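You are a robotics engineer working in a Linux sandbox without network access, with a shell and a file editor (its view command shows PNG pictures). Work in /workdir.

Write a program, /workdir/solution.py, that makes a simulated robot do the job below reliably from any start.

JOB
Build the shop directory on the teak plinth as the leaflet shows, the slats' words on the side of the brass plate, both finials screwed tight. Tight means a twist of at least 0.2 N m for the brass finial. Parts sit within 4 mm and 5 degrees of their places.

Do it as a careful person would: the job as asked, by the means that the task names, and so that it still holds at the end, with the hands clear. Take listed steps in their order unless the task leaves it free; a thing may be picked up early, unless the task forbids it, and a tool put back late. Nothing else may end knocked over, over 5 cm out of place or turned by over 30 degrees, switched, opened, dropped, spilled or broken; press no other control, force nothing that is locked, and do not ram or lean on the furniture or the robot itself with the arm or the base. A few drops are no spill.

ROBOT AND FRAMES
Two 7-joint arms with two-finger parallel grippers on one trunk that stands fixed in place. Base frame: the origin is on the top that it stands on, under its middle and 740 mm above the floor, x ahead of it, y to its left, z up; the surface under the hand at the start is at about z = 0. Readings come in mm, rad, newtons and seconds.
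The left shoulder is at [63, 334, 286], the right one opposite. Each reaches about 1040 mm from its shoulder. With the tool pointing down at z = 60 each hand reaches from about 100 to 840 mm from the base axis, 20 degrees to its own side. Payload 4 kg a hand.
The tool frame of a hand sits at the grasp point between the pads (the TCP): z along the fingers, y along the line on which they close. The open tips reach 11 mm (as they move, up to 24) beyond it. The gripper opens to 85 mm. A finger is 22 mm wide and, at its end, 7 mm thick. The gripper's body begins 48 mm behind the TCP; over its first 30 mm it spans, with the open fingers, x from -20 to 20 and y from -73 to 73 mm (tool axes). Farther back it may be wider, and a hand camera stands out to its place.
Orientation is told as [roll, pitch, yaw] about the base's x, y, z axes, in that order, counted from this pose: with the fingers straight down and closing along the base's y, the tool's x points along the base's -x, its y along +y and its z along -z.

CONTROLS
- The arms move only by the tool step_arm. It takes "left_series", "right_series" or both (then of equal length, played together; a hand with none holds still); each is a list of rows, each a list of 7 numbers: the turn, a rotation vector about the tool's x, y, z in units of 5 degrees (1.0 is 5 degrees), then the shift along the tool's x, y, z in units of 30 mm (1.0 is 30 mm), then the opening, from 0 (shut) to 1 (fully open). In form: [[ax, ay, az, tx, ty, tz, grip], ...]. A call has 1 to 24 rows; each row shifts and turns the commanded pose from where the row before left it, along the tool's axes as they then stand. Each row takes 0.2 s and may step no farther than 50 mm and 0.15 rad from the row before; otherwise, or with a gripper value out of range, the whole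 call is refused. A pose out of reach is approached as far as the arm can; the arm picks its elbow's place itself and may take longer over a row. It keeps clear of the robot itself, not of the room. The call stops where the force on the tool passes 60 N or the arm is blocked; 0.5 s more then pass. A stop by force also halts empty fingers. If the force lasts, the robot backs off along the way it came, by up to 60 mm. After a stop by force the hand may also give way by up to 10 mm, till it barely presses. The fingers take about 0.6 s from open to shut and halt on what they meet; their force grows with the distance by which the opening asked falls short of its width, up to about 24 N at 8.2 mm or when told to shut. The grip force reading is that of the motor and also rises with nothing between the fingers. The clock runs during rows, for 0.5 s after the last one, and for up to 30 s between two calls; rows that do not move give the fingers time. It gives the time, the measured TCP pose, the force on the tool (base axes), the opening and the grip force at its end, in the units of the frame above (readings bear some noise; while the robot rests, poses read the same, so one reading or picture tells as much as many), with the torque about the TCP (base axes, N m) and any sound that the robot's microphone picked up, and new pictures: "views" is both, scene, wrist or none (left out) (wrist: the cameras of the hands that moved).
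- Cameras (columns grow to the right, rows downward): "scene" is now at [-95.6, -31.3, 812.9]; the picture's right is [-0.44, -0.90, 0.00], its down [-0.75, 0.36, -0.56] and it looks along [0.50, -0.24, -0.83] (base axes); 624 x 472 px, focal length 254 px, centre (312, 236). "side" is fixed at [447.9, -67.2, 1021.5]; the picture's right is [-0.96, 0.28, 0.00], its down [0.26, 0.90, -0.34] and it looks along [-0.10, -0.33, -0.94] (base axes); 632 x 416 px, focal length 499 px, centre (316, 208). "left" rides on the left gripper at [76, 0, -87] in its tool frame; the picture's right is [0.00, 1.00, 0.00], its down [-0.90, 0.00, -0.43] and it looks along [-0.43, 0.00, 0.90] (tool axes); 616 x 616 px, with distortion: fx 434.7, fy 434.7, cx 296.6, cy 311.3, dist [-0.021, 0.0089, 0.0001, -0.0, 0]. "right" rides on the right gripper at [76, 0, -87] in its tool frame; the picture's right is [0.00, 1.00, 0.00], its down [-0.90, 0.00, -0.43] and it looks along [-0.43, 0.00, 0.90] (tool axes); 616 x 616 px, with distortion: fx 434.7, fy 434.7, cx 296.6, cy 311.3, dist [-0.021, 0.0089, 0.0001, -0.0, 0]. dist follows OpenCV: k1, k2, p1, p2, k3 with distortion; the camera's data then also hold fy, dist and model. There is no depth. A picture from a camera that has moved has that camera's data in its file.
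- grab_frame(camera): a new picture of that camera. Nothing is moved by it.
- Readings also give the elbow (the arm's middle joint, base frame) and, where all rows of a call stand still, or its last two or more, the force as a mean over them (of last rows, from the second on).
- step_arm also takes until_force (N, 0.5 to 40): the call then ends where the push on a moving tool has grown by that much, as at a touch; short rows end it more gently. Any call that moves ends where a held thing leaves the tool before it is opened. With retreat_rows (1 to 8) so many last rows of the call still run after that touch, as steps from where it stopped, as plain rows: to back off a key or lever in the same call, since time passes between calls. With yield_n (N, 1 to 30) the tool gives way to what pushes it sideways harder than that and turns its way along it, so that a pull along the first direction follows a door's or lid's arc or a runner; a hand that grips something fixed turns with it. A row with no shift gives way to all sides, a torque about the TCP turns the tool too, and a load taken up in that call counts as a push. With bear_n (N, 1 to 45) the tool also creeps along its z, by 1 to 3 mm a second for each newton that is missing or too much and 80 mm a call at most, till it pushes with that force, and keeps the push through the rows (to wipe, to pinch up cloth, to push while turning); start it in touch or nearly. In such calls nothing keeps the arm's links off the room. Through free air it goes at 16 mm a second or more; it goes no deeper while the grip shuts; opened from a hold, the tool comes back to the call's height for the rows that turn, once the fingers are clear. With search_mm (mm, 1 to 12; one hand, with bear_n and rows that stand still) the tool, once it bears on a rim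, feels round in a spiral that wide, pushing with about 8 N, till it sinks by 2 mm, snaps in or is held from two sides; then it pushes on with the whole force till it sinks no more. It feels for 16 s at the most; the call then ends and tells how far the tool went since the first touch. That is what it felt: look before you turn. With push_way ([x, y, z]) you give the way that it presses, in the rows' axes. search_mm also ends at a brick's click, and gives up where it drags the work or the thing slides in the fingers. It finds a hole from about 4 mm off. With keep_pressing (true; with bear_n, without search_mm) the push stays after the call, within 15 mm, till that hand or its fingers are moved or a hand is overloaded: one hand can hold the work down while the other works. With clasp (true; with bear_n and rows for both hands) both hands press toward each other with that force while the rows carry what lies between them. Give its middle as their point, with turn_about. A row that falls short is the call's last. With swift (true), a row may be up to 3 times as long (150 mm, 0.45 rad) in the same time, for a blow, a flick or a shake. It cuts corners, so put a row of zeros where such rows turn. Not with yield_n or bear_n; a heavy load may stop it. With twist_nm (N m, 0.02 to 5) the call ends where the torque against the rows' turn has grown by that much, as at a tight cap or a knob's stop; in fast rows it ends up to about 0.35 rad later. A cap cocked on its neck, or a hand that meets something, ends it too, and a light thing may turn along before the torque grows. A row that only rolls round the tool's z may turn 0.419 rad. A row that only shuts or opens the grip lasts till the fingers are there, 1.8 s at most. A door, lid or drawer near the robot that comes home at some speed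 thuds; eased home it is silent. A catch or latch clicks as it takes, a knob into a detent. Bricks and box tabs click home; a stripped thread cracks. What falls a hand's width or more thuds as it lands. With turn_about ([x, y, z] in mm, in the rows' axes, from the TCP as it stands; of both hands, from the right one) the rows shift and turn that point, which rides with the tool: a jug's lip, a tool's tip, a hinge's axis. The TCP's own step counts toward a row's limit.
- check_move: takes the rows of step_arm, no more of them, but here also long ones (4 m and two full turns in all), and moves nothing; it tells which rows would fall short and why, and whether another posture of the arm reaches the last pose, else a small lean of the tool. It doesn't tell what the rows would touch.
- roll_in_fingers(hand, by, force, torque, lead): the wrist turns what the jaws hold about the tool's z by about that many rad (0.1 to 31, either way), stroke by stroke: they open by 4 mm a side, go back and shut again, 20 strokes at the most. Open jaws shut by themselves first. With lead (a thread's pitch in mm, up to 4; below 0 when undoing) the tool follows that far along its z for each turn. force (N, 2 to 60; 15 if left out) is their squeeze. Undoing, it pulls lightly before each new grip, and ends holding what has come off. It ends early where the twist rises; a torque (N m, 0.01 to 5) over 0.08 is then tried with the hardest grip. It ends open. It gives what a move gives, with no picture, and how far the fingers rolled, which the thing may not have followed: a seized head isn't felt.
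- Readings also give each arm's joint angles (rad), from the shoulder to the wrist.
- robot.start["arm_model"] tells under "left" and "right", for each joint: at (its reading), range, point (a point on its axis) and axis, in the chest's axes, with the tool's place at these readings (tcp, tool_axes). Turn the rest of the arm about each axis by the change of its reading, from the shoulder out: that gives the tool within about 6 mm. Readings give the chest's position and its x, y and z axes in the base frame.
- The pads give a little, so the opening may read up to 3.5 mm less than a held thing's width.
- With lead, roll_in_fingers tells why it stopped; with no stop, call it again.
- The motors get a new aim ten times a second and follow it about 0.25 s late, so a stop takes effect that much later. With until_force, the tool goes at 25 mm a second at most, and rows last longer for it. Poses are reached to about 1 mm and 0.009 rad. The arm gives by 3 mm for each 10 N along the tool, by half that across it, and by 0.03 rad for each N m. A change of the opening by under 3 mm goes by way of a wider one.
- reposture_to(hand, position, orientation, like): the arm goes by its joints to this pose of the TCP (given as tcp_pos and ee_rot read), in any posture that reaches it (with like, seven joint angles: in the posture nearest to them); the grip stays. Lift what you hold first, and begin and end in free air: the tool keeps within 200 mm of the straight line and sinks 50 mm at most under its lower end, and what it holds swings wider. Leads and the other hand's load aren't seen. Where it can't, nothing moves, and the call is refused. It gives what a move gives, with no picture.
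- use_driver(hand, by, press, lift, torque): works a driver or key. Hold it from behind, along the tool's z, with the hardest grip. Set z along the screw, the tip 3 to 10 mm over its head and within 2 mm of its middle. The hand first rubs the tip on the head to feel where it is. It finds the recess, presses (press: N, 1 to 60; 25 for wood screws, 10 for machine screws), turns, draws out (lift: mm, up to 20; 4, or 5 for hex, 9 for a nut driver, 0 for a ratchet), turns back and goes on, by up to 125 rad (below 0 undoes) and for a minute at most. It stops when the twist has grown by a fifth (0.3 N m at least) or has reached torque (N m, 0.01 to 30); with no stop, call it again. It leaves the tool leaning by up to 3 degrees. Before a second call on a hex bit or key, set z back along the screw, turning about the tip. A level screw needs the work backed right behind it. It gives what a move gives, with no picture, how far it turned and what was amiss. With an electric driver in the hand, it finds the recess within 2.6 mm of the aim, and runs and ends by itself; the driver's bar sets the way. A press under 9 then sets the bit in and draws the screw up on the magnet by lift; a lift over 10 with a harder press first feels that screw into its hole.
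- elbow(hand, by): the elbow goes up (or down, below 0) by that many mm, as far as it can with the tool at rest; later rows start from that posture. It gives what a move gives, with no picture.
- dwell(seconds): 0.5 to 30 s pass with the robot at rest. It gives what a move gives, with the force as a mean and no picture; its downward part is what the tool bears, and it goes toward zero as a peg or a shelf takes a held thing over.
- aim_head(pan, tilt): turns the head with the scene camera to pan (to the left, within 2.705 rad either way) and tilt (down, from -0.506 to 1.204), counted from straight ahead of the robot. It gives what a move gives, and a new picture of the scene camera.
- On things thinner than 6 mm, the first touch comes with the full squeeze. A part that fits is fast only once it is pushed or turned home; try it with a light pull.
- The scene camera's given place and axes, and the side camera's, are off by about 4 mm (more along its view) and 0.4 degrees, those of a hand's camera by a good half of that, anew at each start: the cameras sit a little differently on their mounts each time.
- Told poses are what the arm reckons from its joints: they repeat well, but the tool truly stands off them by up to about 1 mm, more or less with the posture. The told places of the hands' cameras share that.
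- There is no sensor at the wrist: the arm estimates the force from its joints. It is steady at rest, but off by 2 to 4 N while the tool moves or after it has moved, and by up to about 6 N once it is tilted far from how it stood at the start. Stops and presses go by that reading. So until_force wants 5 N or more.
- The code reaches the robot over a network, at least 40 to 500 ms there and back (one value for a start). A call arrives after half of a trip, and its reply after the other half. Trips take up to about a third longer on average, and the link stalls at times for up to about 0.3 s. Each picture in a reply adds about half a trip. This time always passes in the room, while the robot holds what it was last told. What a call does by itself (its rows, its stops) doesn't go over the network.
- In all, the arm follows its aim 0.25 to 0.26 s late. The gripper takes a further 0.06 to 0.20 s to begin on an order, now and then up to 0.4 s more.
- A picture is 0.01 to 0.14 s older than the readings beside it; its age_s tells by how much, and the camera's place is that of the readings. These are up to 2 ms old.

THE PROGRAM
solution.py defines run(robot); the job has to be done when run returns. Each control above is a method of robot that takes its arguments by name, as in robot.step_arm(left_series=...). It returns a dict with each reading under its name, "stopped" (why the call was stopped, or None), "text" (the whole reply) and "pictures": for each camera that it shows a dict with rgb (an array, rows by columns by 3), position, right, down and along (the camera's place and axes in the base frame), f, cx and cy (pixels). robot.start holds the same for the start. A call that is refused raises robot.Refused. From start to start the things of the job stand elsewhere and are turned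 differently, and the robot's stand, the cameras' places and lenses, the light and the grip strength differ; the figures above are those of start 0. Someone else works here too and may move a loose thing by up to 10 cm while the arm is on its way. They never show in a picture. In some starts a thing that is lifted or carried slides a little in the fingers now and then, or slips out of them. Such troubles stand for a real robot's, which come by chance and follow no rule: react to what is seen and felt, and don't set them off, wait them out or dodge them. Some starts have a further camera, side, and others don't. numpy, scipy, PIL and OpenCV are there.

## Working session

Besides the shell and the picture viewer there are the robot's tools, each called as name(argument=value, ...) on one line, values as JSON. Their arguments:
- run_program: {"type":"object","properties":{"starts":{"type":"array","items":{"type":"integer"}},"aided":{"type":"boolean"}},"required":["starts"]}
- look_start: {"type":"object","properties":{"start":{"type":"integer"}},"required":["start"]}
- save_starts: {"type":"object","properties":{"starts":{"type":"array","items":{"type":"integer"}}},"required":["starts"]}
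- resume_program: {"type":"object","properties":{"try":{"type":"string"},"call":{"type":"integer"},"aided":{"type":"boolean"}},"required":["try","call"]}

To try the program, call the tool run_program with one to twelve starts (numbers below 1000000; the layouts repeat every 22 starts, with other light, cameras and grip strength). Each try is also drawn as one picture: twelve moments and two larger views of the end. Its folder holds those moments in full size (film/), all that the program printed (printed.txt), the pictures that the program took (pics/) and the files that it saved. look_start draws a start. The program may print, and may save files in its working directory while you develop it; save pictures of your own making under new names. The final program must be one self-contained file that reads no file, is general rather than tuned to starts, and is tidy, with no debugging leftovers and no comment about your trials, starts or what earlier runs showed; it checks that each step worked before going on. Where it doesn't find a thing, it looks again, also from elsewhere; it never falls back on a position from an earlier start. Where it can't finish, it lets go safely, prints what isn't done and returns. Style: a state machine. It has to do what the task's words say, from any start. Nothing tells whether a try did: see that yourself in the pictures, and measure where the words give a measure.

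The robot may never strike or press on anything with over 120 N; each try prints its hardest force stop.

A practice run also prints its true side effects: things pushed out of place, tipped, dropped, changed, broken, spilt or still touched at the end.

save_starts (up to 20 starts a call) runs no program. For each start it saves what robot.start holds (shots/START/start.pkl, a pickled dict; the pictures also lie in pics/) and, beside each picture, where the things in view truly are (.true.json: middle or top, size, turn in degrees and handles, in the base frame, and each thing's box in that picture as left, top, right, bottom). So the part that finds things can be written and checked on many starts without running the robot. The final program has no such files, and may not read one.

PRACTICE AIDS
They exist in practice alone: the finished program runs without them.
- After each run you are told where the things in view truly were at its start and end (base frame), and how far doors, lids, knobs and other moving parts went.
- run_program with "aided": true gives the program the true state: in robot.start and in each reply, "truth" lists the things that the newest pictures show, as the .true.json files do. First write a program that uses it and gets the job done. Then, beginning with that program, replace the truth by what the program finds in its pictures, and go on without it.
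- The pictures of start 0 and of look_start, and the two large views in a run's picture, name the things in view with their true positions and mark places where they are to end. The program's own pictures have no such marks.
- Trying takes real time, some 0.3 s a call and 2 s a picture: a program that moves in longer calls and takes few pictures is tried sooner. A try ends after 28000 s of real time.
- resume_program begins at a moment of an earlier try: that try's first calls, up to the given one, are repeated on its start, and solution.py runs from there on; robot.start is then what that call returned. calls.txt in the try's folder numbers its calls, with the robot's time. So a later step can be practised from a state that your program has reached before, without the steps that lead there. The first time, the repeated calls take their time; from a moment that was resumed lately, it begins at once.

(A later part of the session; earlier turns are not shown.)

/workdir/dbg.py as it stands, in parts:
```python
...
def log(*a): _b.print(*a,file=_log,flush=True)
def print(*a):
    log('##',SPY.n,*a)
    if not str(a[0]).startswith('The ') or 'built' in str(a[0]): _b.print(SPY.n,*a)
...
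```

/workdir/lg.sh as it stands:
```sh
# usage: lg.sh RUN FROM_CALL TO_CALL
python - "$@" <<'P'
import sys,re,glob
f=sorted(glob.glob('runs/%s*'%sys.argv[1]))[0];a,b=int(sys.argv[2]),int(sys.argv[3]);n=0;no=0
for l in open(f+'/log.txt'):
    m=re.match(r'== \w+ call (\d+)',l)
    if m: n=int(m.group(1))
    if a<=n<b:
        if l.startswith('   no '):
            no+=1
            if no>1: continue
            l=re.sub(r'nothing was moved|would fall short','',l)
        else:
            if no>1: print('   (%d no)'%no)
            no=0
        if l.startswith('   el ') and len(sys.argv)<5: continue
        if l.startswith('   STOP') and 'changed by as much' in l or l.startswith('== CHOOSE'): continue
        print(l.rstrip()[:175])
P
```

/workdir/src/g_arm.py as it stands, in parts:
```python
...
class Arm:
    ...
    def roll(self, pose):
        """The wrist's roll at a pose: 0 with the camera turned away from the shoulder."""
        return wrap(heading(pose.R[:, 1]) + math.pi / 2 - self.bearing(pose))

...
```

```bash
cd /workdir && sed -n 574,722p runs/022_start21/log.txt | cut -c1-230
```

```text
== FIT call 510 t=911 cpu=18 first finial
  pick right first finial grasp [ 0.   0.  14.5] lean0
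   el 512 step right tcp [ 511. -612.   86.] roll-5 elbow [ 318. -459.  592.] swivel 7 [-25.  43.  11.  86. -10.  52.   3.]
   view 74 call 513 right [ 511.1 -612.    86.1] lean0 roll-5
   el 514 step right tcp [ 511. -612.   86.] roll-5 elbow [ 318. -459.  592.] swivel 7 [-25.  43.  11.  86. -10.  52.   3.]
   el 515 step right tcp [ 511. -613.   56.] roll-5 elbow [ 330. -467.  578.] swivel 7 [-26.  46.  11.  87. -10.  48.   4.]
   el 516 step right tcp [ 511. -613.   26.] roll-5 elbow [ 342. -475.  562.] swivel 7 [-26.  49.  10.  88. -11.  44.   4.]
   push 516 [ 511.1 -612.8   26.2] short -0.3 F [-0.2  0.2  1. ] 
   el 517 step right tcp [ 511. -613.   27.] roll-5 elbow [ 342. -475.  562.] swivel 7 [-26.  49.  10.  88. -11.  44.   4.]
   el 518 step right tcp [ 511. -613.   67.] roll-5 elbow [ 326. -465.  583.] swivel 7 [-26.  45.  11.  87. -10.  49.   4.]
  picked 518 26.9
   el 521 step right tcp [ 261. -312.  279.] roll71 elbow [ -33. -321.  696.] swivel 5 [ -9. -13. -10. 122.  -2.  70.  77.]
   el 523 step right tcp [ 261. -312.  272.] roll71 elbow [ -30. -321.  697.] swivel 4 [ -9. -12. -11. 124.  -2.  69.  77.]
   view 75 call 524 right [ 261.3 -312.3  271.8] lean0 roll71
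   stud [0.5 0.1 0. ]
   el 525 step right tcp [ 293. -312.  252.] roll72 elbow [  12. -328.  704.] swivel 2 [ -8.  -6. -11. 123.  -2.  63.  76.]
   el 526 step right tcp [ 292. -312.  237.] roll72 elbow [  21. -330.  705.] swivel 2 [ -8.  -5. -11. 125.  -1.  60.  75.]
   STOP 526 stopped in row 16 (right hand): the force on the tool changed by as much as was asked; the
   push 526 [ 292.5 -311.5  236.9] short 7.9 F [-1.7  1.6  0.5] 
   el 527 step right tcp [ 292. -311.  254.] roll72 elbow [  10. -328.  704.] swivel 2 [ -8.  -7. -11. 123.  -2.  63.  76.]
   el 528 step right tcp [ 266. -289.  255.] roll65 elbow [ -13. -328.  700.] swivel 4 [ -6. -10. -14. 125.  -3.  65.  71.]
   peck touch [ 266.7 -288.6  245.9]
   el 529 step right tcp [ 266. -289.  250.] roll65 elbow [ -10. -328.  701.] swivel 4 [ -6.  -9. -14. 126.  -3.  64.  70.]
   el 530 step right tcp [ 267. -288.  250.] roll64 elbow [  -9. -328.  701.] swivel 4 [ -6.  -9. -14. 126.  -3.  63.  70.]
   steered 530 foot cam0.17 side-0.12 dz3.6
   el 531 step right tcp [ 268. -288.  247.] roll64 elbow [  -7. -329.  701.] swivel 4 [ -6.  -9. -14. 126.  -2.  63.  70.]
   STOP 531 stopped in row 7 (right hand): the force on the tool changed by as much as was asked; the 
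   push 531 [ 267.7 -288.   246.6] short 7.9 F [-0.7  1.7  0. ] foot cam0.72 side-0.72 dz0.7
   el 532 step right tcp [ 267. -288.  250.] roll64 elbow [ -10. -328.  701.] swivel 4 [ -6.  -9. -14. 126.  -3.  64.  70.]
   el 533 step right tcp [ 265. -290.  250.] roll65 elbow [ -15. -328.  700.] swivel 4 [ -6. -10. -14. 126.  -3.  63.  71.]
   el 534 step right tcp [ 265. -290.  250.] roll65 elbow [ -14. -328.  700.] swivel 4 [ -6. -10. -14. 126.  -3.  63.  71.]
   el 535 step right tcp [ 266. -290.  250.] roll65 elbow [ -14. -328.  700.] swivel 4 [ -6. -10. -14. 126.  -3.  63.  71.]
   steered 535 foot cam-1.65 side0.32 dz3.8
   el 536 step right tcp [ 266. -290.  243.] roll65 elbow [  -9. -329.  701.] swivel 4 [ -6.  -9. -14. 127.  -2.  62.  71.]
   STOP 536 stopped in row 9 (right hand): the force on the tool changed by as much as was asked; the 
   push 536 [ 266.  -290.   242.8] short 4.1 F [-0.2  1.1  0.4] foot cam-1.55 side0.34 dz-3.1
   pecked True
== SCREW call 536 t=956 cpu=18 first finial
   TEXT 537 fingers rolled: 17.977
   TEXT 537 strokes: 6
   el 537 roll right tcp [ 266. -289.  242.] roll115 elbow [ 88. -29. 578.] swivel 70 [ -97.  -45.  -53.  127.  -35.   85. -175.]
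   rolled 537 [ 266.  -288.9  241.7] 40.7 [-0.  -0.3 -0.2]
   el 538 step right tcp [ 266. -289.  242.] roll115 elbow [ 88. -29. 578.] swivel 70 [ -97.  -45.  -53.  127.  -35.   85. -175.]
   el 539 step right tcp [ 266. -290.  239.] roll74 elbow [300.  -8. 412.] swivel 121 [-128.  -72.  -34.  127.  -36.  116. -175.]
   TEXT 540 right hand out of reach, approached as far as the arm can: row 1
   el 540 elbo right tcp [ 266. -290.  239.] roll74 elbow [300.  -8. 412.] swivel 121 [-128.  -72.  -34.  127.  -36.  116. -175.]
   TEXT 541 fingers rolled: 15.359
   TEXT 541 strokes: 6
   el 541 roll right tcp [ 267. -290.  237.] roll94 elbow [200.  12. 488.] swivel 97 [-113.  -61.  -45.  127.  -39.  102. -175.]
   rolled 541 [ 266.8 -290.   237. ] 40.3 [ 0.1 -0.2 -0.1]
   el 542 step right tcp [ 267. -290.  237.] roll94 elbow [200.  12. 488.] swivel 97 [-113.  -61.  -45.  127.  -39.  102. -175.]
   el 543 step right tcp [ 266. -291.  239.] roll75 elbow [302. -10. 412.] swivel 120 [-128.  -72.  -34.  127.  -36.  116. -175.]
   TEXT 544 right hand out of reach, approached as far as the arm can: row 1
   el 544 elbo right tcp [ 266. -291.  239.] roll75 elbow [302. -10. 412.] swivel 120 [-128.  -72.  -34.  127.  -36.  116. -175.]
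   TEXT 545 fingers rolled: 4.939
   TEXT 545 strokes: 4
   TEXT 545 stopped: the twist at the wrist rose to the torque asked for
   el 545 roll right tcp [ 268. -290.  239.] roll-164 elbow [ 64. -58. 607.] swivel 60 [ -93.  -40.  -56.  127.  -33.   80. -103.]
   STOP 545 the twist at the wrist rose to the torque asked for
   rolled 545 [ 267.9 -289.6  238.9] 40.7 [ 0.2 -0.1 -0.1]
   el 546 step right tcp [ 268. -290.  239.] roll-164 elbow [ 64. -58. 607.] swivel 60 [ -93.  -40.  -56.  127.  -33.   80. -103.]
   el 547 step right tcp [ 267. -289.  299.] roll-164 elbow [ 48. -65. 613.] swivel 62 [ -89.  -38.  -49.  118.  -28.   90. -106.]
== LOCATE call 547 t=1146 cpu=19 first finial
   el 548 step right tcp [ 267. -289.  299.] roll-164 elbow [ 48. -65. 613.] swivel 62 [ -89.  -38.  -49.  118.  -28.   90. -106.]
   TEXT 549 right hand out of reach, approached as far as the arm can: row 1
   el 549 elbo right tcp [ 267. -289.  299.] roll-164 elbow [ -28. -344.  697.] swivel 2 [   6.  -12.   -4.  118.   -1.   74. -161.]
   el 551 step right tcp [ 254. -278.  286.] roll-51 elbow [ -11. -363.  699.] swivel -3 [ 21. -11.  11. 120.  -3.  74. -52.]
   view 76 call 552 right [ 254.4 -277.9  285.5] lean6 roll-51
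   el 554 step right tcp [ 260. -303.  285.] roll51 elbow [  -1. -387.  698.] swivel -6 [ 39. -12.  20. 121.   9.  74.  44.]
   el 555 repo right tcp [ 260. -303.  285.] roll51 elbow [ -12. -357.  700.] swivel -0 [ 17. -10.   2. 120.   5.  74.  50.]
   view 77 call 556 right [ 259.8 -303.2  285.4] lean6 roll51
  fit first finial [ 266.1 -288.8  222.1] y18.1 t0.0 +z m0.90 from [ 266.2 -288.7  222.4] y-42.6 t0.0 +z TRUE d[0.1 1.2 0.1] y50 t0
## 556 The first finial is in place.
== CHOOSE call 556 t=1165 cpu=19 first finial
== LOCATE call 556 t=1165 cpu=19 second finial
   el 559 step right tcp [ 418. -446.  185.] roll-29 elbow [ 216. -348.  676.] swivel 8 [ -5.  22.  21. 106. -12.  60. -17.]
   el 561 step right tcp [ 450. -532.   75.] roll-53 elbow [ 315. -403.  613.] swivel 15 [-15.  39.  25. 103. -27.  49. -28.]
   el 562 repo right tcp [ 450. -532.   75.] roll-53 elbow [ 277. -462.  621.] swivel 0 [-30.  37.   2. 102.  -9.  45. -45.]
   view 78 call 563 right [ 450.3 -532.3   75.1] lean6 roll-53
   el 565 step right tcp [ 438. -555.   75.] roll53 elbow [ 254. -512.  612.] swivel -15 [-42.  39. -22. 102.  25.  48.  33.]
   el 566 repo right tcp [ 438. -555.   75.] roll53 elbow [ 283. -453.  621.] swivel -1 [-28.  37.  -0. 102.   7.  45.  48.]
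   view 79 call 567 right [ 438.1 -555.3   75.4] lean6 roll53
  fit second finial [ 452.5 -551.6   12. ] y15.1 t0.0 +z m0.90 from [ 452.4 -548.1   12. ] y13.2 t0.0 +z TRUE d[0.5 0.4 0. ] y-44 t0
== PLAN call 567 t=1184 cpu=20 second finial
== FIT call 568 t=1184 cpu=20 second finial
  pick right second finial grasp [ 0.   0.  14.5] lean0
   el 570 step right tcp [ 453. -552.   86.] roll14 elbow [ 278. -436.  630.] swivel 4 [-25.  35.   7. 103.  -6.  42.  20.]
   view 80 call 571 right [ 452.6 -551.8   86.1] lean0 roll14
   el 572 step right tcp [ 452. -552.   86.] roll14 elbow [ 278. -436.  630.] swivel 4 [-25.  35.   7. 103.  -6.  42.  20.]
   el 573 step right tcp [ 452. -551.   56.] roll13 elbow [ 295. -443.  616.] swivel 4 [-25.  38.   7. 105.  -7.  37.  20.]
   el 574 step right tcp [ 452. -551.   27.] roll13 elbow [ 311. -453.  600.] swivel 4 [-25.  41.   6. 106.  -8.  33.  20.]
   push 574 [ 452.  -551.    27.2] short 0.7 F [ 0.3 -0.2  2.7] 
   el 575 step right tcp [ 452. -552.   27.] roll13 elbow [ 309. -456.  601.] swivel 3 [-26.  41.   6. 106.  -8.  33.  21.]
   el 576 step right tcp [ 452. -552.   66.] roll13 elbow [ 287. -443.  622.] swivel 3 [-25.  37.   7. 105.  -7.  39.  20.]
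  picked 576 26.5
   el 579 step right tcp [ 383. -426.  280.] roll91 elbow [  97. -358.  704.] swivel -2 [-29.   6. -14. 105.   1.  69.  91.]
   el 581 step right tcp [ 382. -425.  273.] roll93 elbow [  99. -358.  704.] swivel -2 [-29.   7. -14. 106.   2.  67.  92.]
   view 81 call 582 right [ 381.5 -424.6  272.6] lean0 roll93
   stud [-0.6  1.2  0. ]
   el 583 step right tcp [ 361. -376.  253.] roll85 elbow [  82. -347.  706.] swivel -2 [-25.   4. -17. 113.   1.  63.  85.]
   el 584 step right tcp [ 361. -376.  237.] roll85 elbow [  90. -350.  705.] swivel -2 [-25.   5. -17. 115.   2.  60.  84.]
   STOP 584 stopped in row 16 (right hand): the force on the tool changed by as much as was asked; the
   push 584 [ 361.1 -376.2  237.4] short 7.8 F [-0.6  1.3  1.6] 
   el 585 step right tcp [ 361. -376.  256.] roll85 elbow [  81. -346.  706.] swivel -2 [-25.   4. -17. 113.   1.  63.  85.]
   el 586 step right tcp [ 387. -399.  255.] roll89 elbow [ 109. -360.  703.] swivel -3 [-26.   8. -16. 109.   3.  64.  87.]
   peck touch [ 387.1 -398.9  246.4]
   el 587 step right tcp [ 387. -399.  251.] roll88 elbow [ 110. -361.  702.] swivel -3 [-26.   8. -16. 109.   3.  63.  87.]
   el 588 step right tcp [ 387. -399.  250.] roll88 elbow [ 110. -361.  702.] swivel -3 [-26.   8. -16. 109.   3.  63.  87.]
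   el 589 step right tcp [ 388. -398.  250.] roll88 elbow [ 111. -361.  702.] swivel -3 [-26.   8. -16. 109.   3.  63.  87.]
   steered 589 foot cam0.45 side-0.28 dz3.8
   el 590 step right tcp [ 388. -398.  248.] roll88 elbow [ 112. -361.  702.] swivel -3 [-25.   8. -16. 109.   3.  63.  86.]
   STOP 590 stopped in row 7 (right hand): the force on the tool changed by as much as was asked; the 
   push 590 [ 387.7 -397.9  247.5] short 8.1 F [-1.1  1.8  2.3] foot cam1.05 side-0.25 dz1.1
   el 591 step right tcp [ 387. -398.  250.] roll88 elbow [ 111. -360.  702.] swivel -3 [-26.   8. -16. 109.   3.  63.  86.]
   el 592 step right tcp [ 386. -401.  250.] roll89 elbow [ 109. -360.  703.] swivel -3 [-26.   8. -15. 109.   3.  63.  87.]
   el 593 step right tcp [ 387. -400.  250.] roll89 elbow [ 110. -361.  702.] swivel -3 [-26.   8. -16. 109.   3.  63.  87.]
   el 594 step right tcp [ 386. -401.  250.] roll89 elbow [ 110. -360.  703.] swivel -3 [-26.   8. -15. 109.   3.  63.  87.]
   steered 594 foot cam-2.07 side0.87 dz3.5
   el 595 step right tcp [ 387. -401.  243.] roll89 elbow [ 114. -362.  702.] swivel -3 [-26.   9. -15. 110.   3.  62.  87.]
   STOP 595 stopped in row 11 (right hand): the force on the tool changed by as much as was asked; the
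   push 595 [ 387.  -400.9  243.4] short 4.3 F [-0.5  0.9  0.9] foot cam-2.03 side-0.25 dz-3.0
   pecked True
== SCREW call 595 t=1230 cpu=20 second finial
   TEXT 596 fingers rolled: 16.93
   TEXT 596 strokes: 6
   el 596 roll right tcp [ 386. -401.  241.] roll-160 elbow [ 122. -331.  702.] swivel 4 [   4.    8.   20.  111.   -4.   61. -155.]
   rolled 596 [ 386.4 -400.7  240.8] 38.9 [ 0.1 -0.  -0.1]
   el 597 step right tcp [ 386. -401.  241.] roll-160 elbow [ 122. -331.  702.] swivel 4 [   4.    8.   20.  111.   -4.   61. -155.]
   TEXT 598 right hand out of reach, approached as far as the arm can: row 17 (row 17: joint 6, 7 at its end (1 is at the shoulder); short by 2.0 mm and 0.122 rad)
   el 598 step right tcp [ 385. -402.  238.] roll101 elbow [ 405. -121.  407.] swivel 108 [  34.   73.  131.  113.  -54.  117. -175.]
## 598 Trouble: the right arm did not get where it should (it fell short).
== RECOVER call 598 t=1299 cpu=20 second finial
   el 599 step left tcp [161. 220. 470.] roll-1 elbow [-23. 453. 680.] swivel 3 [ 54. -21.   3.  92.   1. 109.  -0.]
   el 600 step right tcp [ 385. -402.  238.] roll101 elbow [ 405. -121.  408.] swivel 107 [  34.   72.  131.  113.  -54.  117. -175.]
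   TEXT 601 right hand out of reach, approached as far as the arm can: row 3 (row 3: joint 6, 7 at its end (1 is at the shoulder); short by 11.0 mm and 0.0 rad)
   el 601 step right tcp [ 384. -403.  248.] roll102 elbow [ 403. -123.  416.] swivel 107 [  33.   71.  132.  112.  -53.  118. -175.]
## 601 Trouble: the right arm did not get where it should (it fell short).
== RECOVER call 601 t=1303 cpu=20 second finial
   el 602 step left tcp [161. 220. 470.] roll-1 elbow [-23. 453. 680.] swivel 3 [ 54. -21.   3.  92.   1. 109.  -0.]
   el 603 step right tcp [ 384. -403.  248.] roll102 elbow [ 403. -123.  416.] swivel 107 [  33.   71.  132.  112.  -53.  118. -175.]
== FIND_PLINTH call 603 t=1305 cpu=20 second finial
   el 604 step right tcp [ 384. -403.  248.] roll102 elbow [ 403. -123.  416.] swivel 107 [  33.   71.  132.  112.  -53.  118. -175.]
   TEXT 605 right hand out of reach, approached as far as the arm can: row 1
   el 605 elbo right tcp [ 384. -403.  248.] roll102 elbow [ 403. -123.  416.] swivel 107 [  33.   71.  132.  112.  -53.  118. -175.]
   el 606 repo right tcp [ 384. -403.  248.] roll102 elbow [ 403. -123.  416.] swivel 107 [  33.   71.  132.  112.  -53.  118. -175.]
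   no 607 right hand would fall short: row 2, 3, 4, 5, 6, 7, 8, 9, 10 (row 2: joint 6, 7 at its end (1 is at the shoulder); short by 30.0 mm and 0.384 rad; another posture of the a
   no 608 right hand would fall short: row 2, 3, 4, 5, 6, 7, 8, 9, 10 (row 2: joint 6, 7 at its end (1 is at the shoulder); short by 34.0 mm and 0.384 rad; another posture of the a
   no 609 right hand would fall short: row 2, 3, 4, 5, 6, 7, 8, 9, 10 (row 2: joint 6, 7 at its end (1 is at the shoulder); short by 40.0 mm and 0.384 rad; another posture of the a
   TEXT 610 right hand out of reach, approached as far as the arm can: row 1
```

```bash
cd /workdir && cat > t35.py <<'E'
import re,glob,sys
for f in sorted(glob.glob('runs/02[12]_start*/log.txt')):
    prev=None;txt=[]
    for l in open(f):
        if l.startswith('   TEXT') and ('fingers rolled' in l or 'strokes:' in l or 'stopped:' in l): txt.append(l.split(None,2)[2].strip()[:40])
        m=re.match(r'   el (\d+) (\w+) right tcp \[(.*?)\] roll(-?\d+) elbow .* swivel (-?\d+) \[(.*)\]',l)
        if m:
            cur=(int(m.group(4)),int(m.group(5)),int(float(m.group(6).split()[-1])),m.group(3).split()[-1])
            if m.group(2)=='roll':
                print(f.split('/')[1],m.group(1),'from roll %4d sw %4d j7 %4d z%s'%prev,'-> roll %4d sw %4d j7 %4d z%s'%cur,txt);txt=[]
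            prev=cur
E
python t35.py
```

```text
021_start1 783 from roll   14 sw   -2 j7   13 z243. -> roll -136 sw    8 j7 -126 z240. ['fingers rolled: 15.184', 'strokes: 6']
021_start1 785 from roll -137 sw    8 j7 -126 z240. -> roll -140 sw   10 j7 -129 z236. ['fingers rolled: 15.708', 'strokes: 6']
021_start1 787 from roll -140 sw    9 j7 -129 z236. -> roll -129 sw    6 j7 -121 z235. ['fingers rolled: 6.632', 'strokes: 6', 'stopped: the twist at the wrist rose to ']
021_start1 828 from roll   -8 sw   -1 j7   -8 z247. -> roll   22 sw    0 j7   23 z244. ['fingers rolled: 2.618', 'strokes: 2', 'stopped: the grip shut on nothing']
021_start1 957 from roll   -8 sw   -1 j7   -8 z247. -> roll   22 sw    0 j7   23 z244. ['fingers rolled: 2.618', 'strokes: 2', 'stopped: the grip shut on nothing']
021_start1 1048 from roll   -8 sw   -1 j7   -8 z248. -> roll   31 sw    0 j7   32 z245. ['fingers rolled: 2.443', 'strokes: 2', 'stopped: the grip shut on nothing']
021_start30 1092 from roll  -10 sw   -1 j7  -10 z243. -> roll -161 sw    2 j7 -157 z241. ['fingers rolled: 15.184', 'strokes: 6']
021_start30 1094 from roll -161 sw    2 j7 -157 z241. -> roll -161 sw    3 j7 -156 z239. ['fingers rolled: 12.566', 'strokes: 5']
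021_start30 1096 from roll -161 sw    3 j7 -156 z239. -> roll   11 sw    0 j7   13 z237. ['fingers rolled: 10.228', 'strokes: 7', 'stopped: the twist at the wrist rose to ']
021_start30 1129 from roll    6 sw    1 j7    8 z247. -> roll -164 sw    8 j7 -155 z244. ['fingers rolled: 15.533', 'strokes: 6']
021_start30 1131 from roll -164 sw    8 j7 -155 z244. -> roll -165 sw    9 j7 -155 z242. ['fingers rolled: 15.708', 'strokes: 6']
021_start30 1133 from roll -165 sw    9 j7 -155 z242. -> roll -137 sw    8 j7 -128 z239. ['fingers rolled: 8.849', 'strokes: 6', 'stopped: the twist at the wrist rose to ']
021_start32 523 from roll   -2 sw    0 j7   -1 z242. -> roll -153 sw    0 j7 -151 z240. ['fingers rolled: 15.184', 'strokes: 6']
021_start32 525 from roll -153 sw    0 j7 -151 z240. -> roll -153 sw    0 j7 -151 z237. ['fingers rolled: 15.708', 'strokes: 6']
021_start32 527 from roll -153 sw    0 j7 -151 z237. -> roll   24 sw    0 j7   25 z235. ['fingers rolled: 7.069', 'strokes: 5', 'stopped: the twist at the wrist rose to ']
021_start32 800 from roll  -10 sw    2 j7   -7 z243. -> roll -170 sw    9 j7 -160 z240. ['fingers rolled: 15.359', 'strokes: 6']
021_start32 802 from roll -170 sw    9 j7 -160 z240. -> roll -170 sw    9 j7 -160 z237. ['fingers rolled: 15.708', 'strokes: 6']
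021_start32 804 from roll -170 sw    9 j7 -160 z237. -> roll -146 sw   30 j7 -115 z236. ['fingers rolled: 6.842', 'strokes: 5', 'stopped: the twist at the wrist rose to ']
021_start37 629 from roll  -15 sw    2 j7  -11 z243. -> roll   94 sw   96 j7 -175 z240. ['fingers rolled: 16.93', 'strokes: 6']
021_start37 631 from roll   94 sw   97 j7 -174 z240. -> roll   94 sw   95 j7 -176 z239. ['fingers rolled: 15.708', 'strokes: 6']
021_start37 633 from roll   94 sw   97 j7 -174 z239. -> roll  176 sw   58 j7 -124 z238. ['fingers rolled: 5.288', 'strokes: 4', 'stopped: the twist at the wrist rose to ']
021_start38 583 from roll   -5 sw    2 j7   -1 z243. -> roll -166 sw    3 j7 -161 z241. ['fingers rolled: 15.359', 'strokes: 6']
021_start38 585 from roll -166 sw    3 j7 -161 z241. -> roll -156 sw    2 j7 -153 z238. ['fingers rolled: 15.533', 'strokes: 6']
021_start38 587 from roll -156 sw    2 j7 -152 z238. -> roll   14 sw    0 j7   16 z237. ['fingers rolled: 7.086', 'strokes: 5', 'stopped: the twist at the wrist rose to ']
021_start38 620 from roll   10 sw    0 j7   11 z243. -> roll  129 sw   66 j7 -175 z241. ['fingers rolled: 16.755', 'strokes: 6']
021_start38 622 from roll  129 sw   67 j7 -175 z241. -> roll  128 sw   67 j7 -175 z239. ['fingers rolled: 12.566', 'strokes: 5']
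021_start38 624 from roll  129 sw   69 j7 -174 z239. -> roll  -76 sw   19 j7  -58 z237. ['fingers rolled: 8.308', 'strokes: 6', 'stopped: the twist at the wrist rose to ']
021_start4 680 from roll   -2 sw    0 j7    0 z243. -> roll -153 sw    2 j7 -150 z240. ['fingers rolled: 15.184', 'strokes: 6']
021_start4 682 from roll -153 sw    2 j7 -150 z240. -> roll -153 sw    1 j7 -150 z238. ['fingers rolled: 15.708', 'strokes: 6']
021_start4 684 from roll -153 sw    1 j7 -150 z238. -> roll   12 sw    0 j7   13 z236. ['fingers rolled: 7.069', 'strokes: 5', 'stopped: the twist at the wrist rose to ']
021_start4 723 from roll   11 sw    1 j7   13 z242. -> roll -170 sw   11 j7 -158 z240. ['fingers rolled: 15.708', 'strokes: 6']
021_start4 725 from roll -170 sw   10 j7 -158 z239. -> roll -170 sw   11 j7 -158 z237. ['fingers rolled: 15.708', 'strokes: 6']
021_start4 727 from roll -170 sw   11 j7 -158 z237. -> roll  -87 sw   21 j7  -66 z237. ['fingers rolled: 6.667', 'strokes: 5', 'stopped: the twist at the wrist rose to ']
021_start40 580 from roll   -3 sw    7 j7    7 z242. -> roll   86 sw  104 j7 -175 z240. ['fingers rolled: 17.279', 'strokes: 6']
021_start40 582 from roll   86 sw  106 j7 -174 z240. -> roll   86 sw  103 j7 -175 z239. ['fingers rolled: 15.708', 'strokes: 6']
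021_start40 584 from roll   86 sw  105 j7 -173 z239. -> roll -166 sw   52 j7 -111 z239. ['fingers rolled: 4.835', 'strokes: 4', 'stopped: the twist at the wrist rose to ']
021_start40 619 from roll   -3 sw    0 j7   -2 z243. -> roll -154 sw    0 j7 -152 z240. ['fingers rolled: 15.184', 'strokes: 6']
021_start40 621 from roll -154 sw    0 j7 -152 z240. -> roll -154 sw    0 j7 -152 z238. ['fingers rolled: 15.708', 'strokes: 6']
021_start40 623 from roll -154 sw    0 j7 -152 z238. -> roll  -34 sw    0 j7  -33 z237. ['fingers rolled: 6.877', 'strokes: 6', 'stopped: the twist at the wrist rose to ']
021_start43 800 from roll    5 sw    3 j7   10 z243. -> roll   95 sw   95 j7 -175 z240. ['fingers rolled: 17.279', 'strokes: 6']
021_start43 802 from roll   95 sw   97 j7 -174 z240. -> roll   95 sw   96 j7 -175 z239. ['fingers rolled: 15.708', 'strokes: 6']
021_start43 804 from roll   95 sw   98 j7 -174 z239. -> roll -161 sw   48 j7 -111 z237. ['fingers rolled: 5.271', 'strokes: 4', 'stopped: the twist at the wrist rose to ']
021_start43 935 from roll   -1 sw    1 j7    1 z247. -> roll   19 sw    0 j7   21 z244. ['fingers rolled: 2.793', 'strokes: 2', 'stopped: the grip shut on nothing']
021_start43 1431 from roll   -1 sw    1 j7    1 z242. -> roll -161 sw    3 j7 -157 z240. ['fingers rolled: 15.359', 'strokes: 6']
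021_start43 1433 from roll -161 sw    3 j7 -157 z240. -> roll -163 sw    4 j7 -158 z237. ['fingers rolled: 15.708', 'strokes: 6']
021_start43 1435 from roll -162 sw    4 j7 -157 z238. -> roll    0 sw    1 j7    1 z236. ['fingers rolled: 7.086', 'strokes: 5', 'stopped: the twist at the wrist rose to ']
022_start0 580 from roll   78 sw    7 j7   88 z243. -> roll  129 sw   54 j7 -175 z240. ['fingers rolled: 17.977', 'strokes: 6']
022_start0 584 from roll   74 sw  121 j7 -175 z239. -> roll   94 sw   97 j7 -175 z236. ['fingers rolled: 15.359', 'strokes: 6']
022_start0 588 from roll   74 sw  121 j7 -175 z239. -> roll -174 sw   63 j7 -110 z239. ['fingers rolled: 4.8', 'strokes: 5', 'stopped: the twist at the wrist rose to ']
022_start0 632 from roll   66 sw   -3 j7   64 z243. -> roll -164 sw    6 j7 -156 z240. ['fingers rolled: 16.581', 'strokes: 6']
022_start1 661 from roll   72 sw    4 j7   78 z243. -> roll -137 sw    7 j7 -127 z240. ['fingers rolled: 16.232', 'strokes: 6']
022_start1 1055 from roll   75 sw   -7 j7   69 z239. -> roll -135 sw    5 j7 -128 z237. ['fingers rolled: 16.232', 'strokes: 6']
022_start1 1500 from roll   74 sw   -6 j7   69 z239. -> roll  -43 sw    2 j7  -40 z238. ['fingers rolled: 5.812', 'strokes: 4', 'stopped: the twist at the wrist rose to ']
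022_start1 1542 from roll   82 sw   -1 j7   82 z243. -> roll -158 sw    2 j7 -155 z240. ['fingers rolled: 16.755', 'strokes: 6']
022_start11 571 from roll   79 sw   -1 j7   79 z242. -> roll -152 sw   -1 j7 -151 z240. ['fingers rolled: 16.581', 'strokes: 6']
022_start11 678 from roll   74 sw    0 j7   75 z239. -> roll -155 sw    0 j7 -154 z237. ['fingers rolled: 16.581', 'strokes: 6']
022_start11 706 from roll   74 sw    0 j7   75 z238. -> roll   -2 sw    0 j7   -1 z238. ['fingers rolled: 5.131', 'strokes: 5', 'stopped: the twist at the wrist rose to ']
022_start11 749 from roll   73 sw   -3 j7   71 z243. -> roll -167 sw    6 j7 -160 z240. ['fingers rolled: 16.755', 'strokes: 6']
022_start11 959 from roll   74 sw    0 j7   75 z239. -> roll  135 sw   54 j7 -175 z236. ['fingers rolled: 17.802', 'strokes: 6']
022_start11 1167 from roll   74 sw   -1 j7   75 z239. -> roll  -90 sw    5 j7  -84 z238. ['fingers rolled: 3.752', 'strokes: 3', 'stopped: the twist at the wrist rose to ']
022_start2 585 from roll   65 sw    7 j7   74 z243. -> roll  116 sw   67 j7 -176 z240. ['fingers rolled: 17.977', 'strokes: 6']
022_start2 589 from roll   74 sw  118 j7 -175 z240. -> roll   83 sw  108 j7 -175 z236. ['fingers rolled: 15.533', 'strokes: 6']
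022_start2 593 from roll   74 sw  117 j7 -175 z239. -> roll -146 sw   45 j7  -96 z239. ['fingers rolled: 4.66', 'strokes: 4', 'stopped: the twist at the wrist rose to ']
022_start2 643 from roll   78 sw   -3 j7   76 z243. -> roll -163 sw    4 j7 -157 z240. ['fingers rolled: 16.755', 'strokes: 6']
022_start2 866 from roll   74 sw   -2 j7   73 z238. -> roll -166 sw    4 j7 -160 z236. ['fingers rolled: 16.755', 'strokes: 6']
022_start2 1391 from roll   74 sw    6 j7  -98 z239. -> roll  160 sw    5 j7  -14 z239. ['fingers rolled: 4.416', 'strokes: 4', 'stopped: the twist at the wrist rose to ']
022_start21 537 from roll   65 sw    4 j7   71 z243. -> roll  115 sw   70 j7 -175 z242. ['fingers rolled: 17.977', 'strokes: 6']
022_start21 541 from roll   74 sw  121 j7 -175 z239. -> roll   94 sw   97 j7 -175 z237. ['fingers rolled: 15.359', 'strokes: 6']
022_start21 545 from roll   75 sw  120 j7 -175 z239. -> roll -164 sw   60 j7 -103 z239. ['fingers rolled: 4.939', 'strokes: 4', 'stopped: the twist at the wrist rose to ']
022_start21 596 from roll   89 sw   -3 j7   87 z243. -> roll -160 sw    4 j7 -155 z241. ['fingers rolled: 16.93', 'strokes: 6']
022_start21 810 from roll   74 sw    0 j7   75 z239. -> roll -166 sw    4 j7 -160 z236. ['fingers rolled: 16.755', 'strokes: 6']
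022_start21 1022 from roll   74 sw    0 j7   75 z239. -> roll    5 sw    1 j7    7 z237. ['fingers rolled: 4.206', 'strokes: 4', 'stopped: the twist at the wrist rose to ']
022_start28 569 from roll   82 sw    5 j7   88 z243. -> roll  130 sw   52 j7 -176 z241. ['fingers rolled: 17.977', 'strokes: 6']
022_start28 573 from roll   75 sw  117 j7 -175 z238. -> roll   83 sw  107 j7 -175 z236. ['fingers rolled: 15.533', 'strokes: 6']
022_start28 577 from roll   75 sw  117 j7 -175 z239. -> roll -172 sw   59 j7 -110 z238. ['fingers rolled: 4.538', 'strokes: 5', 'stopped: the twist at the wrist rose to ']
022_start28 625 from roll   83 sw   -1 j7   83 z241. -> roll -157 sw    0 j7 -156 z238. ['fingers rolled: 16.755', 'strokes: 6']
022_start37 537 from roll   76 sw    8 j7   87 z243. -> roll  125 sw   58 j7 -176 z240. ['fingers rolled: 17.977', 'strokes: 6']
022_start37 541 from roll   74 sw  120 j7 -175 z240. -> roll   94 sw   96 j7 -175 z238. ['fingers rolled: 15.359', 'strokes: 6']
022_start37 545 from roll   75 sw  119 j7 -175 z239. -> roll -145 sw   51 j7  -91 z238. ['fingers rolled: 4.817', 'strokes: 4', 'stopped: the twist at the wrist rose to ']
022_start37 589 from roll   65 sw   -3 j7   63 z244. -> roll -164 sw    3 j7 -158 z240. ['fingers rolled: 16.581', 'strokes: 6']
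022_start37 803 from roll   74 sw   -1 j7   74 z239. -> roll -165 sw    4 j7 -160 z236. ['fingers rolled: 16.755', 'strokes: 6']
022_start37 1015 from roll   74 sw   -1 j7   75 z239. -> roll    5 sw    0 j7    7 z239. ['fingers rolled: 4.852', 'strokes: 5', 'stopped: the twist at the wrist rose to ']
022_start43 573 from roll   65 sw    4 j7   71 z244. -> roll  116 sw   69 j7 -175 z242. ['fingers rolled: 17.977', 'strokes: 6']
022_start43 577 from roll   75 sw  120 j7 -175 z239. -> roll   94 sw   97 j7 -175 z237. ['fingers rolled: 15.359', 'strokes: 6']
022_start43 581 from roll   75 sw  120 j7 -175 z239. -> roll  175 sw   69 j7 -115 z239. ['fingers rolled: 5.044', 'strokes: 4', 'stopped: the twist at the wrist rose to ']
022_start43 870 from roll   89 sw   -3 j7   87 z243. -> roll -161 sw    3 j7 -155 z240. ['fingers rolled: 16.93', 'strokes: 6']
022_start43 1082 from roll   74 sw   -3 j7   72 z239. -> roll -156 sw    3 j7 -151 z236. ['fingers rolled: 16.581', 'strokes: 6']
022_start5 570 from roll   86 sw   -1 j7   86 z242. -> roll -155 sw    0 j7 -154 z239. ['fingers rolled: 16.755', 'strokes: 6']
022_start5 832 from roll   75 sw    0 j7   76 z238. -> roll -155 sw    0 j7 -154 z236. ['fingers rolled: 16.581', 'strokes: 6']
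022_start5 1037 from roll   75 sw    0 j7   76 z239. -> roll    4 sw    0 j7    6 z238. ['fingers rolled: 4.939', 'strokes: 4', 'stopped: the twist at the wrist rose to ']
022_start5 1095 from roll   79 sw  -10 j7   70 z242. -> roll -161 sw   10 j7 -150 z240. ['fingers rolled: 16.755', 'strokes: 6']
022_start5 1307 from roll   74 sw   -4 j7   72 z239. -> roll -166 sw   11 j7 -153 z237. ['fingers rolled: 16.755', 'strokes: 6']
022_start9 618 from roll   75 sw    4 j7   81 z243. -> roll  124 sw   58 j7 -175 z240. ['fingers rolled: 17.977', 'strokes: 6']
022_start9 622 from roll   74 sw  117 j7 -175 z239. -> roll   82 sw  107 j7 -175 z237. ['fingers rolled: 15.533', 'strokes: 6']
022_start9 626 from roll   75 sw  115 j7 -175 z239. -> roll -152 sw   46 j7 -102 z238. ['fingers rolled: 4.782', 'strokes: 5', 'stopped: the twist at the wrist rose to ']
022_start9 728 from roll   83 sw   -4 j7   80 z243. -> roll -158 sw    3 j7 -153 z241. ['fingers rolled: 16.755', 'strokes: 6']
022_start9 1119 from roll   75 sw   -2 j7   74 z239. -> roll -155 sw    4 j7 -149 z236. ['fingers rolled: 16.581', 'strokes: 6']
```

```bash
cd /workdir && cat > t36.py <<'E'
import re,glob,sys
run=sys.argv[1]
for f in sorted(glob.glob('runs/%s_start*/log.txt'%run)):
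    part='';out=[];cur=None
    for l in open(f):
        m=re.match(r'== (\w+) call (\d+) t=(\d+) cpu=\d+ (.*)',l)
        if m: part=m.group(4);n=m.group(2)
        if l.startswith('   peck touch'): cur=[]
        if l.startswith('   push') and 'foot' in l and cur is not None:
            m=re.search(r'foot cam(\S+) side(\S+) dz(\S+)',l);cur.append('(%s %s %s)'%m.groups())
        if l.startswith('   pecked'):
            print(f.split('/')[1],n,part,l.split()[1],len(cur),' '.join(cur[-7:]));cur=None
E
python t36.py 022 | sort -k3,4 -s | sort -k4,4 -s
```

```text
022_start0 551 first finial True 2 (0.56 -0.76 0.9) (-1.82 0.17 -3.0)
022_start1 640 first finial True 1 (0.14 -0.49 -3.0)
022_start11 544 first finial True 2 (-0.75 -1.06 0.8) (-1.49 0.98 -3.3)
022_start2 563 first finial True 1 (0.16 0.25 -3.3)
022_start21 510 first finial True 2 (0.72 -0.72 0.7) (-1.55 0.34 -3.1)
022_start28 546 first finial True 1 (0.03 -0.65 -3.1)
022_start37 510 first finial True 2 (0.02 -0.63 0.8) (-1.36 0.53 -3.1)
022_start43 547 first finial True 2 (0.28 -1.16 0.8) (-1.13 -0.35 -3.0)
022_start5 547 first finial True 1 (-0.36 -0.02 -3.0)
022_start9 595 first finial True 1 (0.36 -0.20 -3.1)
022_start0 612 second finial True 1 (-0.11 -0.64 -3.2)
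022_start1 1522 second finial True 1 (0.01 -0.47 -3.2)
022_start11 728 second finial True 1 (-0.40 0.50 -3.2)
022_start2 618 second finial True 2 (-0.19 -0.60 0.8) (-1.38 -0.19 -3.1)
022_start21 568 second finial True 2 (1.05 -0.25 1.1) (-2.03 -0.25 -3.0)
022_start28 602 second finial True 1 (-0.20 -0.80 -3.0)
022_start37 569 second finial True 1 (-0.62 -0.37 -3.0)
022_start43 847 second finial True 1 (-0.03 -0.51 -3.4)
022_start5 1066 second finial True 2 (0.71 -1.06 0.9) (-2.26 0.60 -3.2)
022_start9 651 second finial True 14 (-1.94 1.98 0.9) (-2.27 -1.24 1.0) (-1.33 -4.19 0.9) (2.96 -3.77 0.6) (3.07 -0.04 0.7) (1.10 2.42 0.7) (-3.30 0.63 -3.2)
022_start0 48 first post True 1 (0.63 0.08 -9.2)
022_start1 50 first post True 1 (-0.42 -0.51 -9.0)
022_start11 48 first post True 1 (-0.08 0.08 -8.7)
022_start14 49 first post True 1 (-0.06 -0.07 -8.8)
022_start2 50 first post True 1 (-0.26 0.25 -9.0)
022_start21 50 first post True 1 (-1.05 -0.23 -8.6)
022_start28 47 first post True 1 (-0.92 -0.24 -8.8)
022_start30 298 first post True 1 (-0.67 0.11 -8.5)
022_start37 49 first post True 1 (0.04 -0.00 -8.4)
022_start43 47 first post True 1 (-0.22 -0.02 -8.6)
022_start5 50 first post True 1 (-0.80 0.03 -8.6)
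022_start9 51 first post True 1 (-0.68 -0.01 -8.8)
022_start0 88 second post True 1 (-0.15 0.25 -9.0)
022_start1 97 second post True 1 (-0.30 0.04 -8.2)
022_start11 87 second post True 1 (-0.27 0.39 -8.7)
022_start14 91 second post True 1 (-0.24 0.19 -8.6)
022_start2 93 second post True 1 (-0.33 0.24 -8.9)
022_start21 90 second post True 1 (-0.09 -0.08 -8.5)
022_start28 90 second post True 1 (-0.09 0.26 -9.0)
022_start30 398 second post True 1 (0.14 0.12 -8.8)
022_start37 91 second post True 1 (-0.04 -0.82 -8.3)
022_start43 87 second post True 1 (-0.29 -0.43 -8.7)
022_start5 95 second post True 1 (-0.42 -0.01 -8.5)
022_start9 92 second post True 1 (-0.15 -0.14 -8.3)
```

```bash
cd /workdir && sh lg.sh 022_start14 60 210
```

```text
== LOCATE call 73 t=112 cpu=6 first post
   view 14 call 80 right [  20.5 -451.9  295.2] lean6 roll-27
   view 15 call 83 right [  22.3 -452.1  295.7] lean6 roll27
  fit first post [  21.5 -450.3  102.9] y-79.4 t0.0 +z m0.83 from [  21.4 -450.7  102.4] y-79.3 t0.0 +z TRUE d[ 0.5 -0.3 -0.6] y-79 t0
## 83 The first post is in place.
== LOCATE call 83 t=126 cpu=7 second post
   view 16 call 86 right [ 170.4 -871.9  256.3] lean6 roll-53
   TEXT 89 right hand out of reach, approached as far as the arm can: row 1
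   view 17 call 90 right [ 142.6 -876.8  256.7] lean6 roll53
  fit second post [ 157.9 -885.4  100.1] y-96.3 t0.0 +z m0.84 from [ 157.9 -884.4  100. ] y-1.4 t0.0 +z TRUE d[-0.1 -0.4 -0.4] y-96 t0
== PLAN call 90 t=137 cpu=8 second post
== FIT call 91 t=137 cpu=8 second post
  pick right second post grasp [ 0.  0. 80.] lean0
   view 18 call 95 right [ 158.2 -885.6  240.4] lean0 roll74
   push 98 [ 157.9 -885.   179.8] short -0.3 F [ 0.2 -0.3  0.7]
  picked 100 22.0
   view 19 call 107 right [  59.9 -604.1  243.1] lean0 roll-79
   view 20 call 109 right [  53.5 -606.1  243.1] lean0 roll-78
   view 21 call 111 right [  46.8 -607.3  242.9] lean0 roll-77
   load share 0.84 d [-0.1 -0.4 -0.3] [-0.3  0.  -0.1]
   plinth [  36.3 -527.9   19.5] y-79.2 t0.0 +z socket d [-0.1  0.1  0. ]
   peck touch [  50.7 -605.4  213.2]
   steered 114 foot cam0.16 side0.12 dz3.9
   push 115 [  50.4 -606.3  204.6] short 0.4 F [ 0.7  1.9 -0.8] foot cam-0.24 side0.19 dz-8.6
   pecked True
   push 116 [  50.3 -606.5  183. ] short 5.4 F [ 0.2  0.3 -0.1]
== LOCATE call 118 t=177 cpu=8 second post
   view 22 call 123 right [  64.5 -596.4  260.6] lean6 roll-52
   view 23 call 126 right [  38.4 -595.8  259.8] lean6 roll51
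  fit second post [  50.7 -605.8  103.8] y100.7 t0.0 +z m0.85 from [  51.1 -605.6  102.4] y100.8 t0.0 +z TRUE d[-0.3 -0.8  0.3] y101 t0
## 126 The second post is in place.
== LOCATE call 126 t=189 cpu=9 blue slat
   view 24 call 132 left [  46.5 -157.   149.4] lean26 roll92
   TEXT 138 left hand out of reach, approached as far as the arm can: row 1
   view 25 call 140 left [   4.4 -161.   152.9] lean8 roll-45
  fit blue slat [ -10.5 -173.2   21. ] y-93.8 t0.0 +z m0.96 from [  -9.5 -173.6   21. ] y-94.1 t0.0 +z TRUE d[-1.5  1.8  0. ] y-94 t0
   read blue slat True [ -10.5 -173.2   21. ] y-93.8 t0.0 +z
== PLAN call 140 t=210 cpu=9 blue slat
== REGRASP call 142 t=215 cpu=9 blue slat
  NUDGE?
   push 148 [  -6.2 -137.2   43.7] short -0.4 F [ 0.5  0.2 -0.3]
  nudged True [ -13.1 -213.6   21. ] y-93.8 t0.0 +z
== LOCATE call 149 t=262 cpu=459 blue slat
   view 26 call 154 left [  34.2 -178.8  149.2] lean26 roll116
   view 27 call 161 left [   6.4 -175.6  146.4] lean20 roll-27
  fit blue slat [ -13.2 -218.2   21. ] y-93.9 t0.0 +z m0.97 from [ -13.1 -213.6   21. ] y-93.8 t0.0 +z TRUE d[-0.2  1.8  0. ] y-94 t0
   read blue slat True [ -13.2 -218.2   21. ] y-93.9 t0.0 +z
== PLAN call 161 t=281 cpu=459 blue slat
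== REGRASP call 163 t=286 cpu=459 blue slat
  NUDGE?
   no 164 left hand : row 4, 5, 6, 7 (row 4: the arm would meet the other arm; short by 121.0 mm and 0.14 rad; another posture of the arm reaches the last pose)
   (6 no)
  nudged False [ -13.2 -218.2   21. ] y-93.9 t0.0 +z
## 169 Trouble: no hand can get at the blue slat.
== RECOVER call 169 t=286 cpu=909 blue slat
== FIND_PLINTH call 171 t=319 cpu=909 blue slat
   view 28 call 175 right [ -31.  -541.5  234.2] lean9 roll-46
   view 29 call 182 right [ 104.7 -515.   234.4] lean9 roll72
  fit plinth [  36.2 -528.    19.5] y-79.4 t0.0 +z m0.62 from [  36.3 -527.9   19.5] y-79.2 t0.0 +z TRUE d[ 0.2 -0.  -0.5] y-79 t0
== LOCATE call 182 t=337 cpu=909 blue slat
   view 30 call 187 left [  33.1 -183.1  149. ] lean26 roll116
   TEXT 193 left hand out of reach, approached as far as the arm can: row 1
   view 31 call 195 left [   6.7 -180.7  146.9] lean20 roll-27
  fit blue slat [ -13.4 -218.3   21. ] y-93.9 t0.0 +z m0.97 from [ -13.2 -218.2   21. ] y-93.9 t0.0 +z TRUE d[-0.4  1.7  0. ] y-94 t0
   read blue slat True [ -13.4 -218.3   21. ] y-93.9 t0.0 +z
== PLAN call 195 t=357 cpu=910 blue slat
== REGRASP call 197 t=362 cpu=910 blue slat
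  NUDGE?
   no 198 left hand : row 4, 5, 6, 7 (row 4: the arm would meet the other arm; short by 120.0 mm and 0.14 rad; another posture of the arm reaches the last pose)
   (6 no)
  nudged False [ -13.4 -218.3   21. ] y-93.9 t0.0 +z
## 203 Trouble: no hand can get at the blue slat.
== RECOVER call 203 t=362 cpu=1433 blue slat
== FIND_PLINTH call 205 t=395 cpu=1433 blue slat
   view 32 call 209 right [ -32.  -540.5  235.3] lean9 roll-46
   view 33 call 216 right [ 104.6 -515.5  234.7] lean9 roll72
  fit plinth [  36.1 -527.9   19.5] y-79.4 t0.0 +z m0.61 from [  36.2 -528.    19.5] y-79.4 t0.0 +z TRUE d[ 0.1  0.1 -0.5] y-79 t0
```

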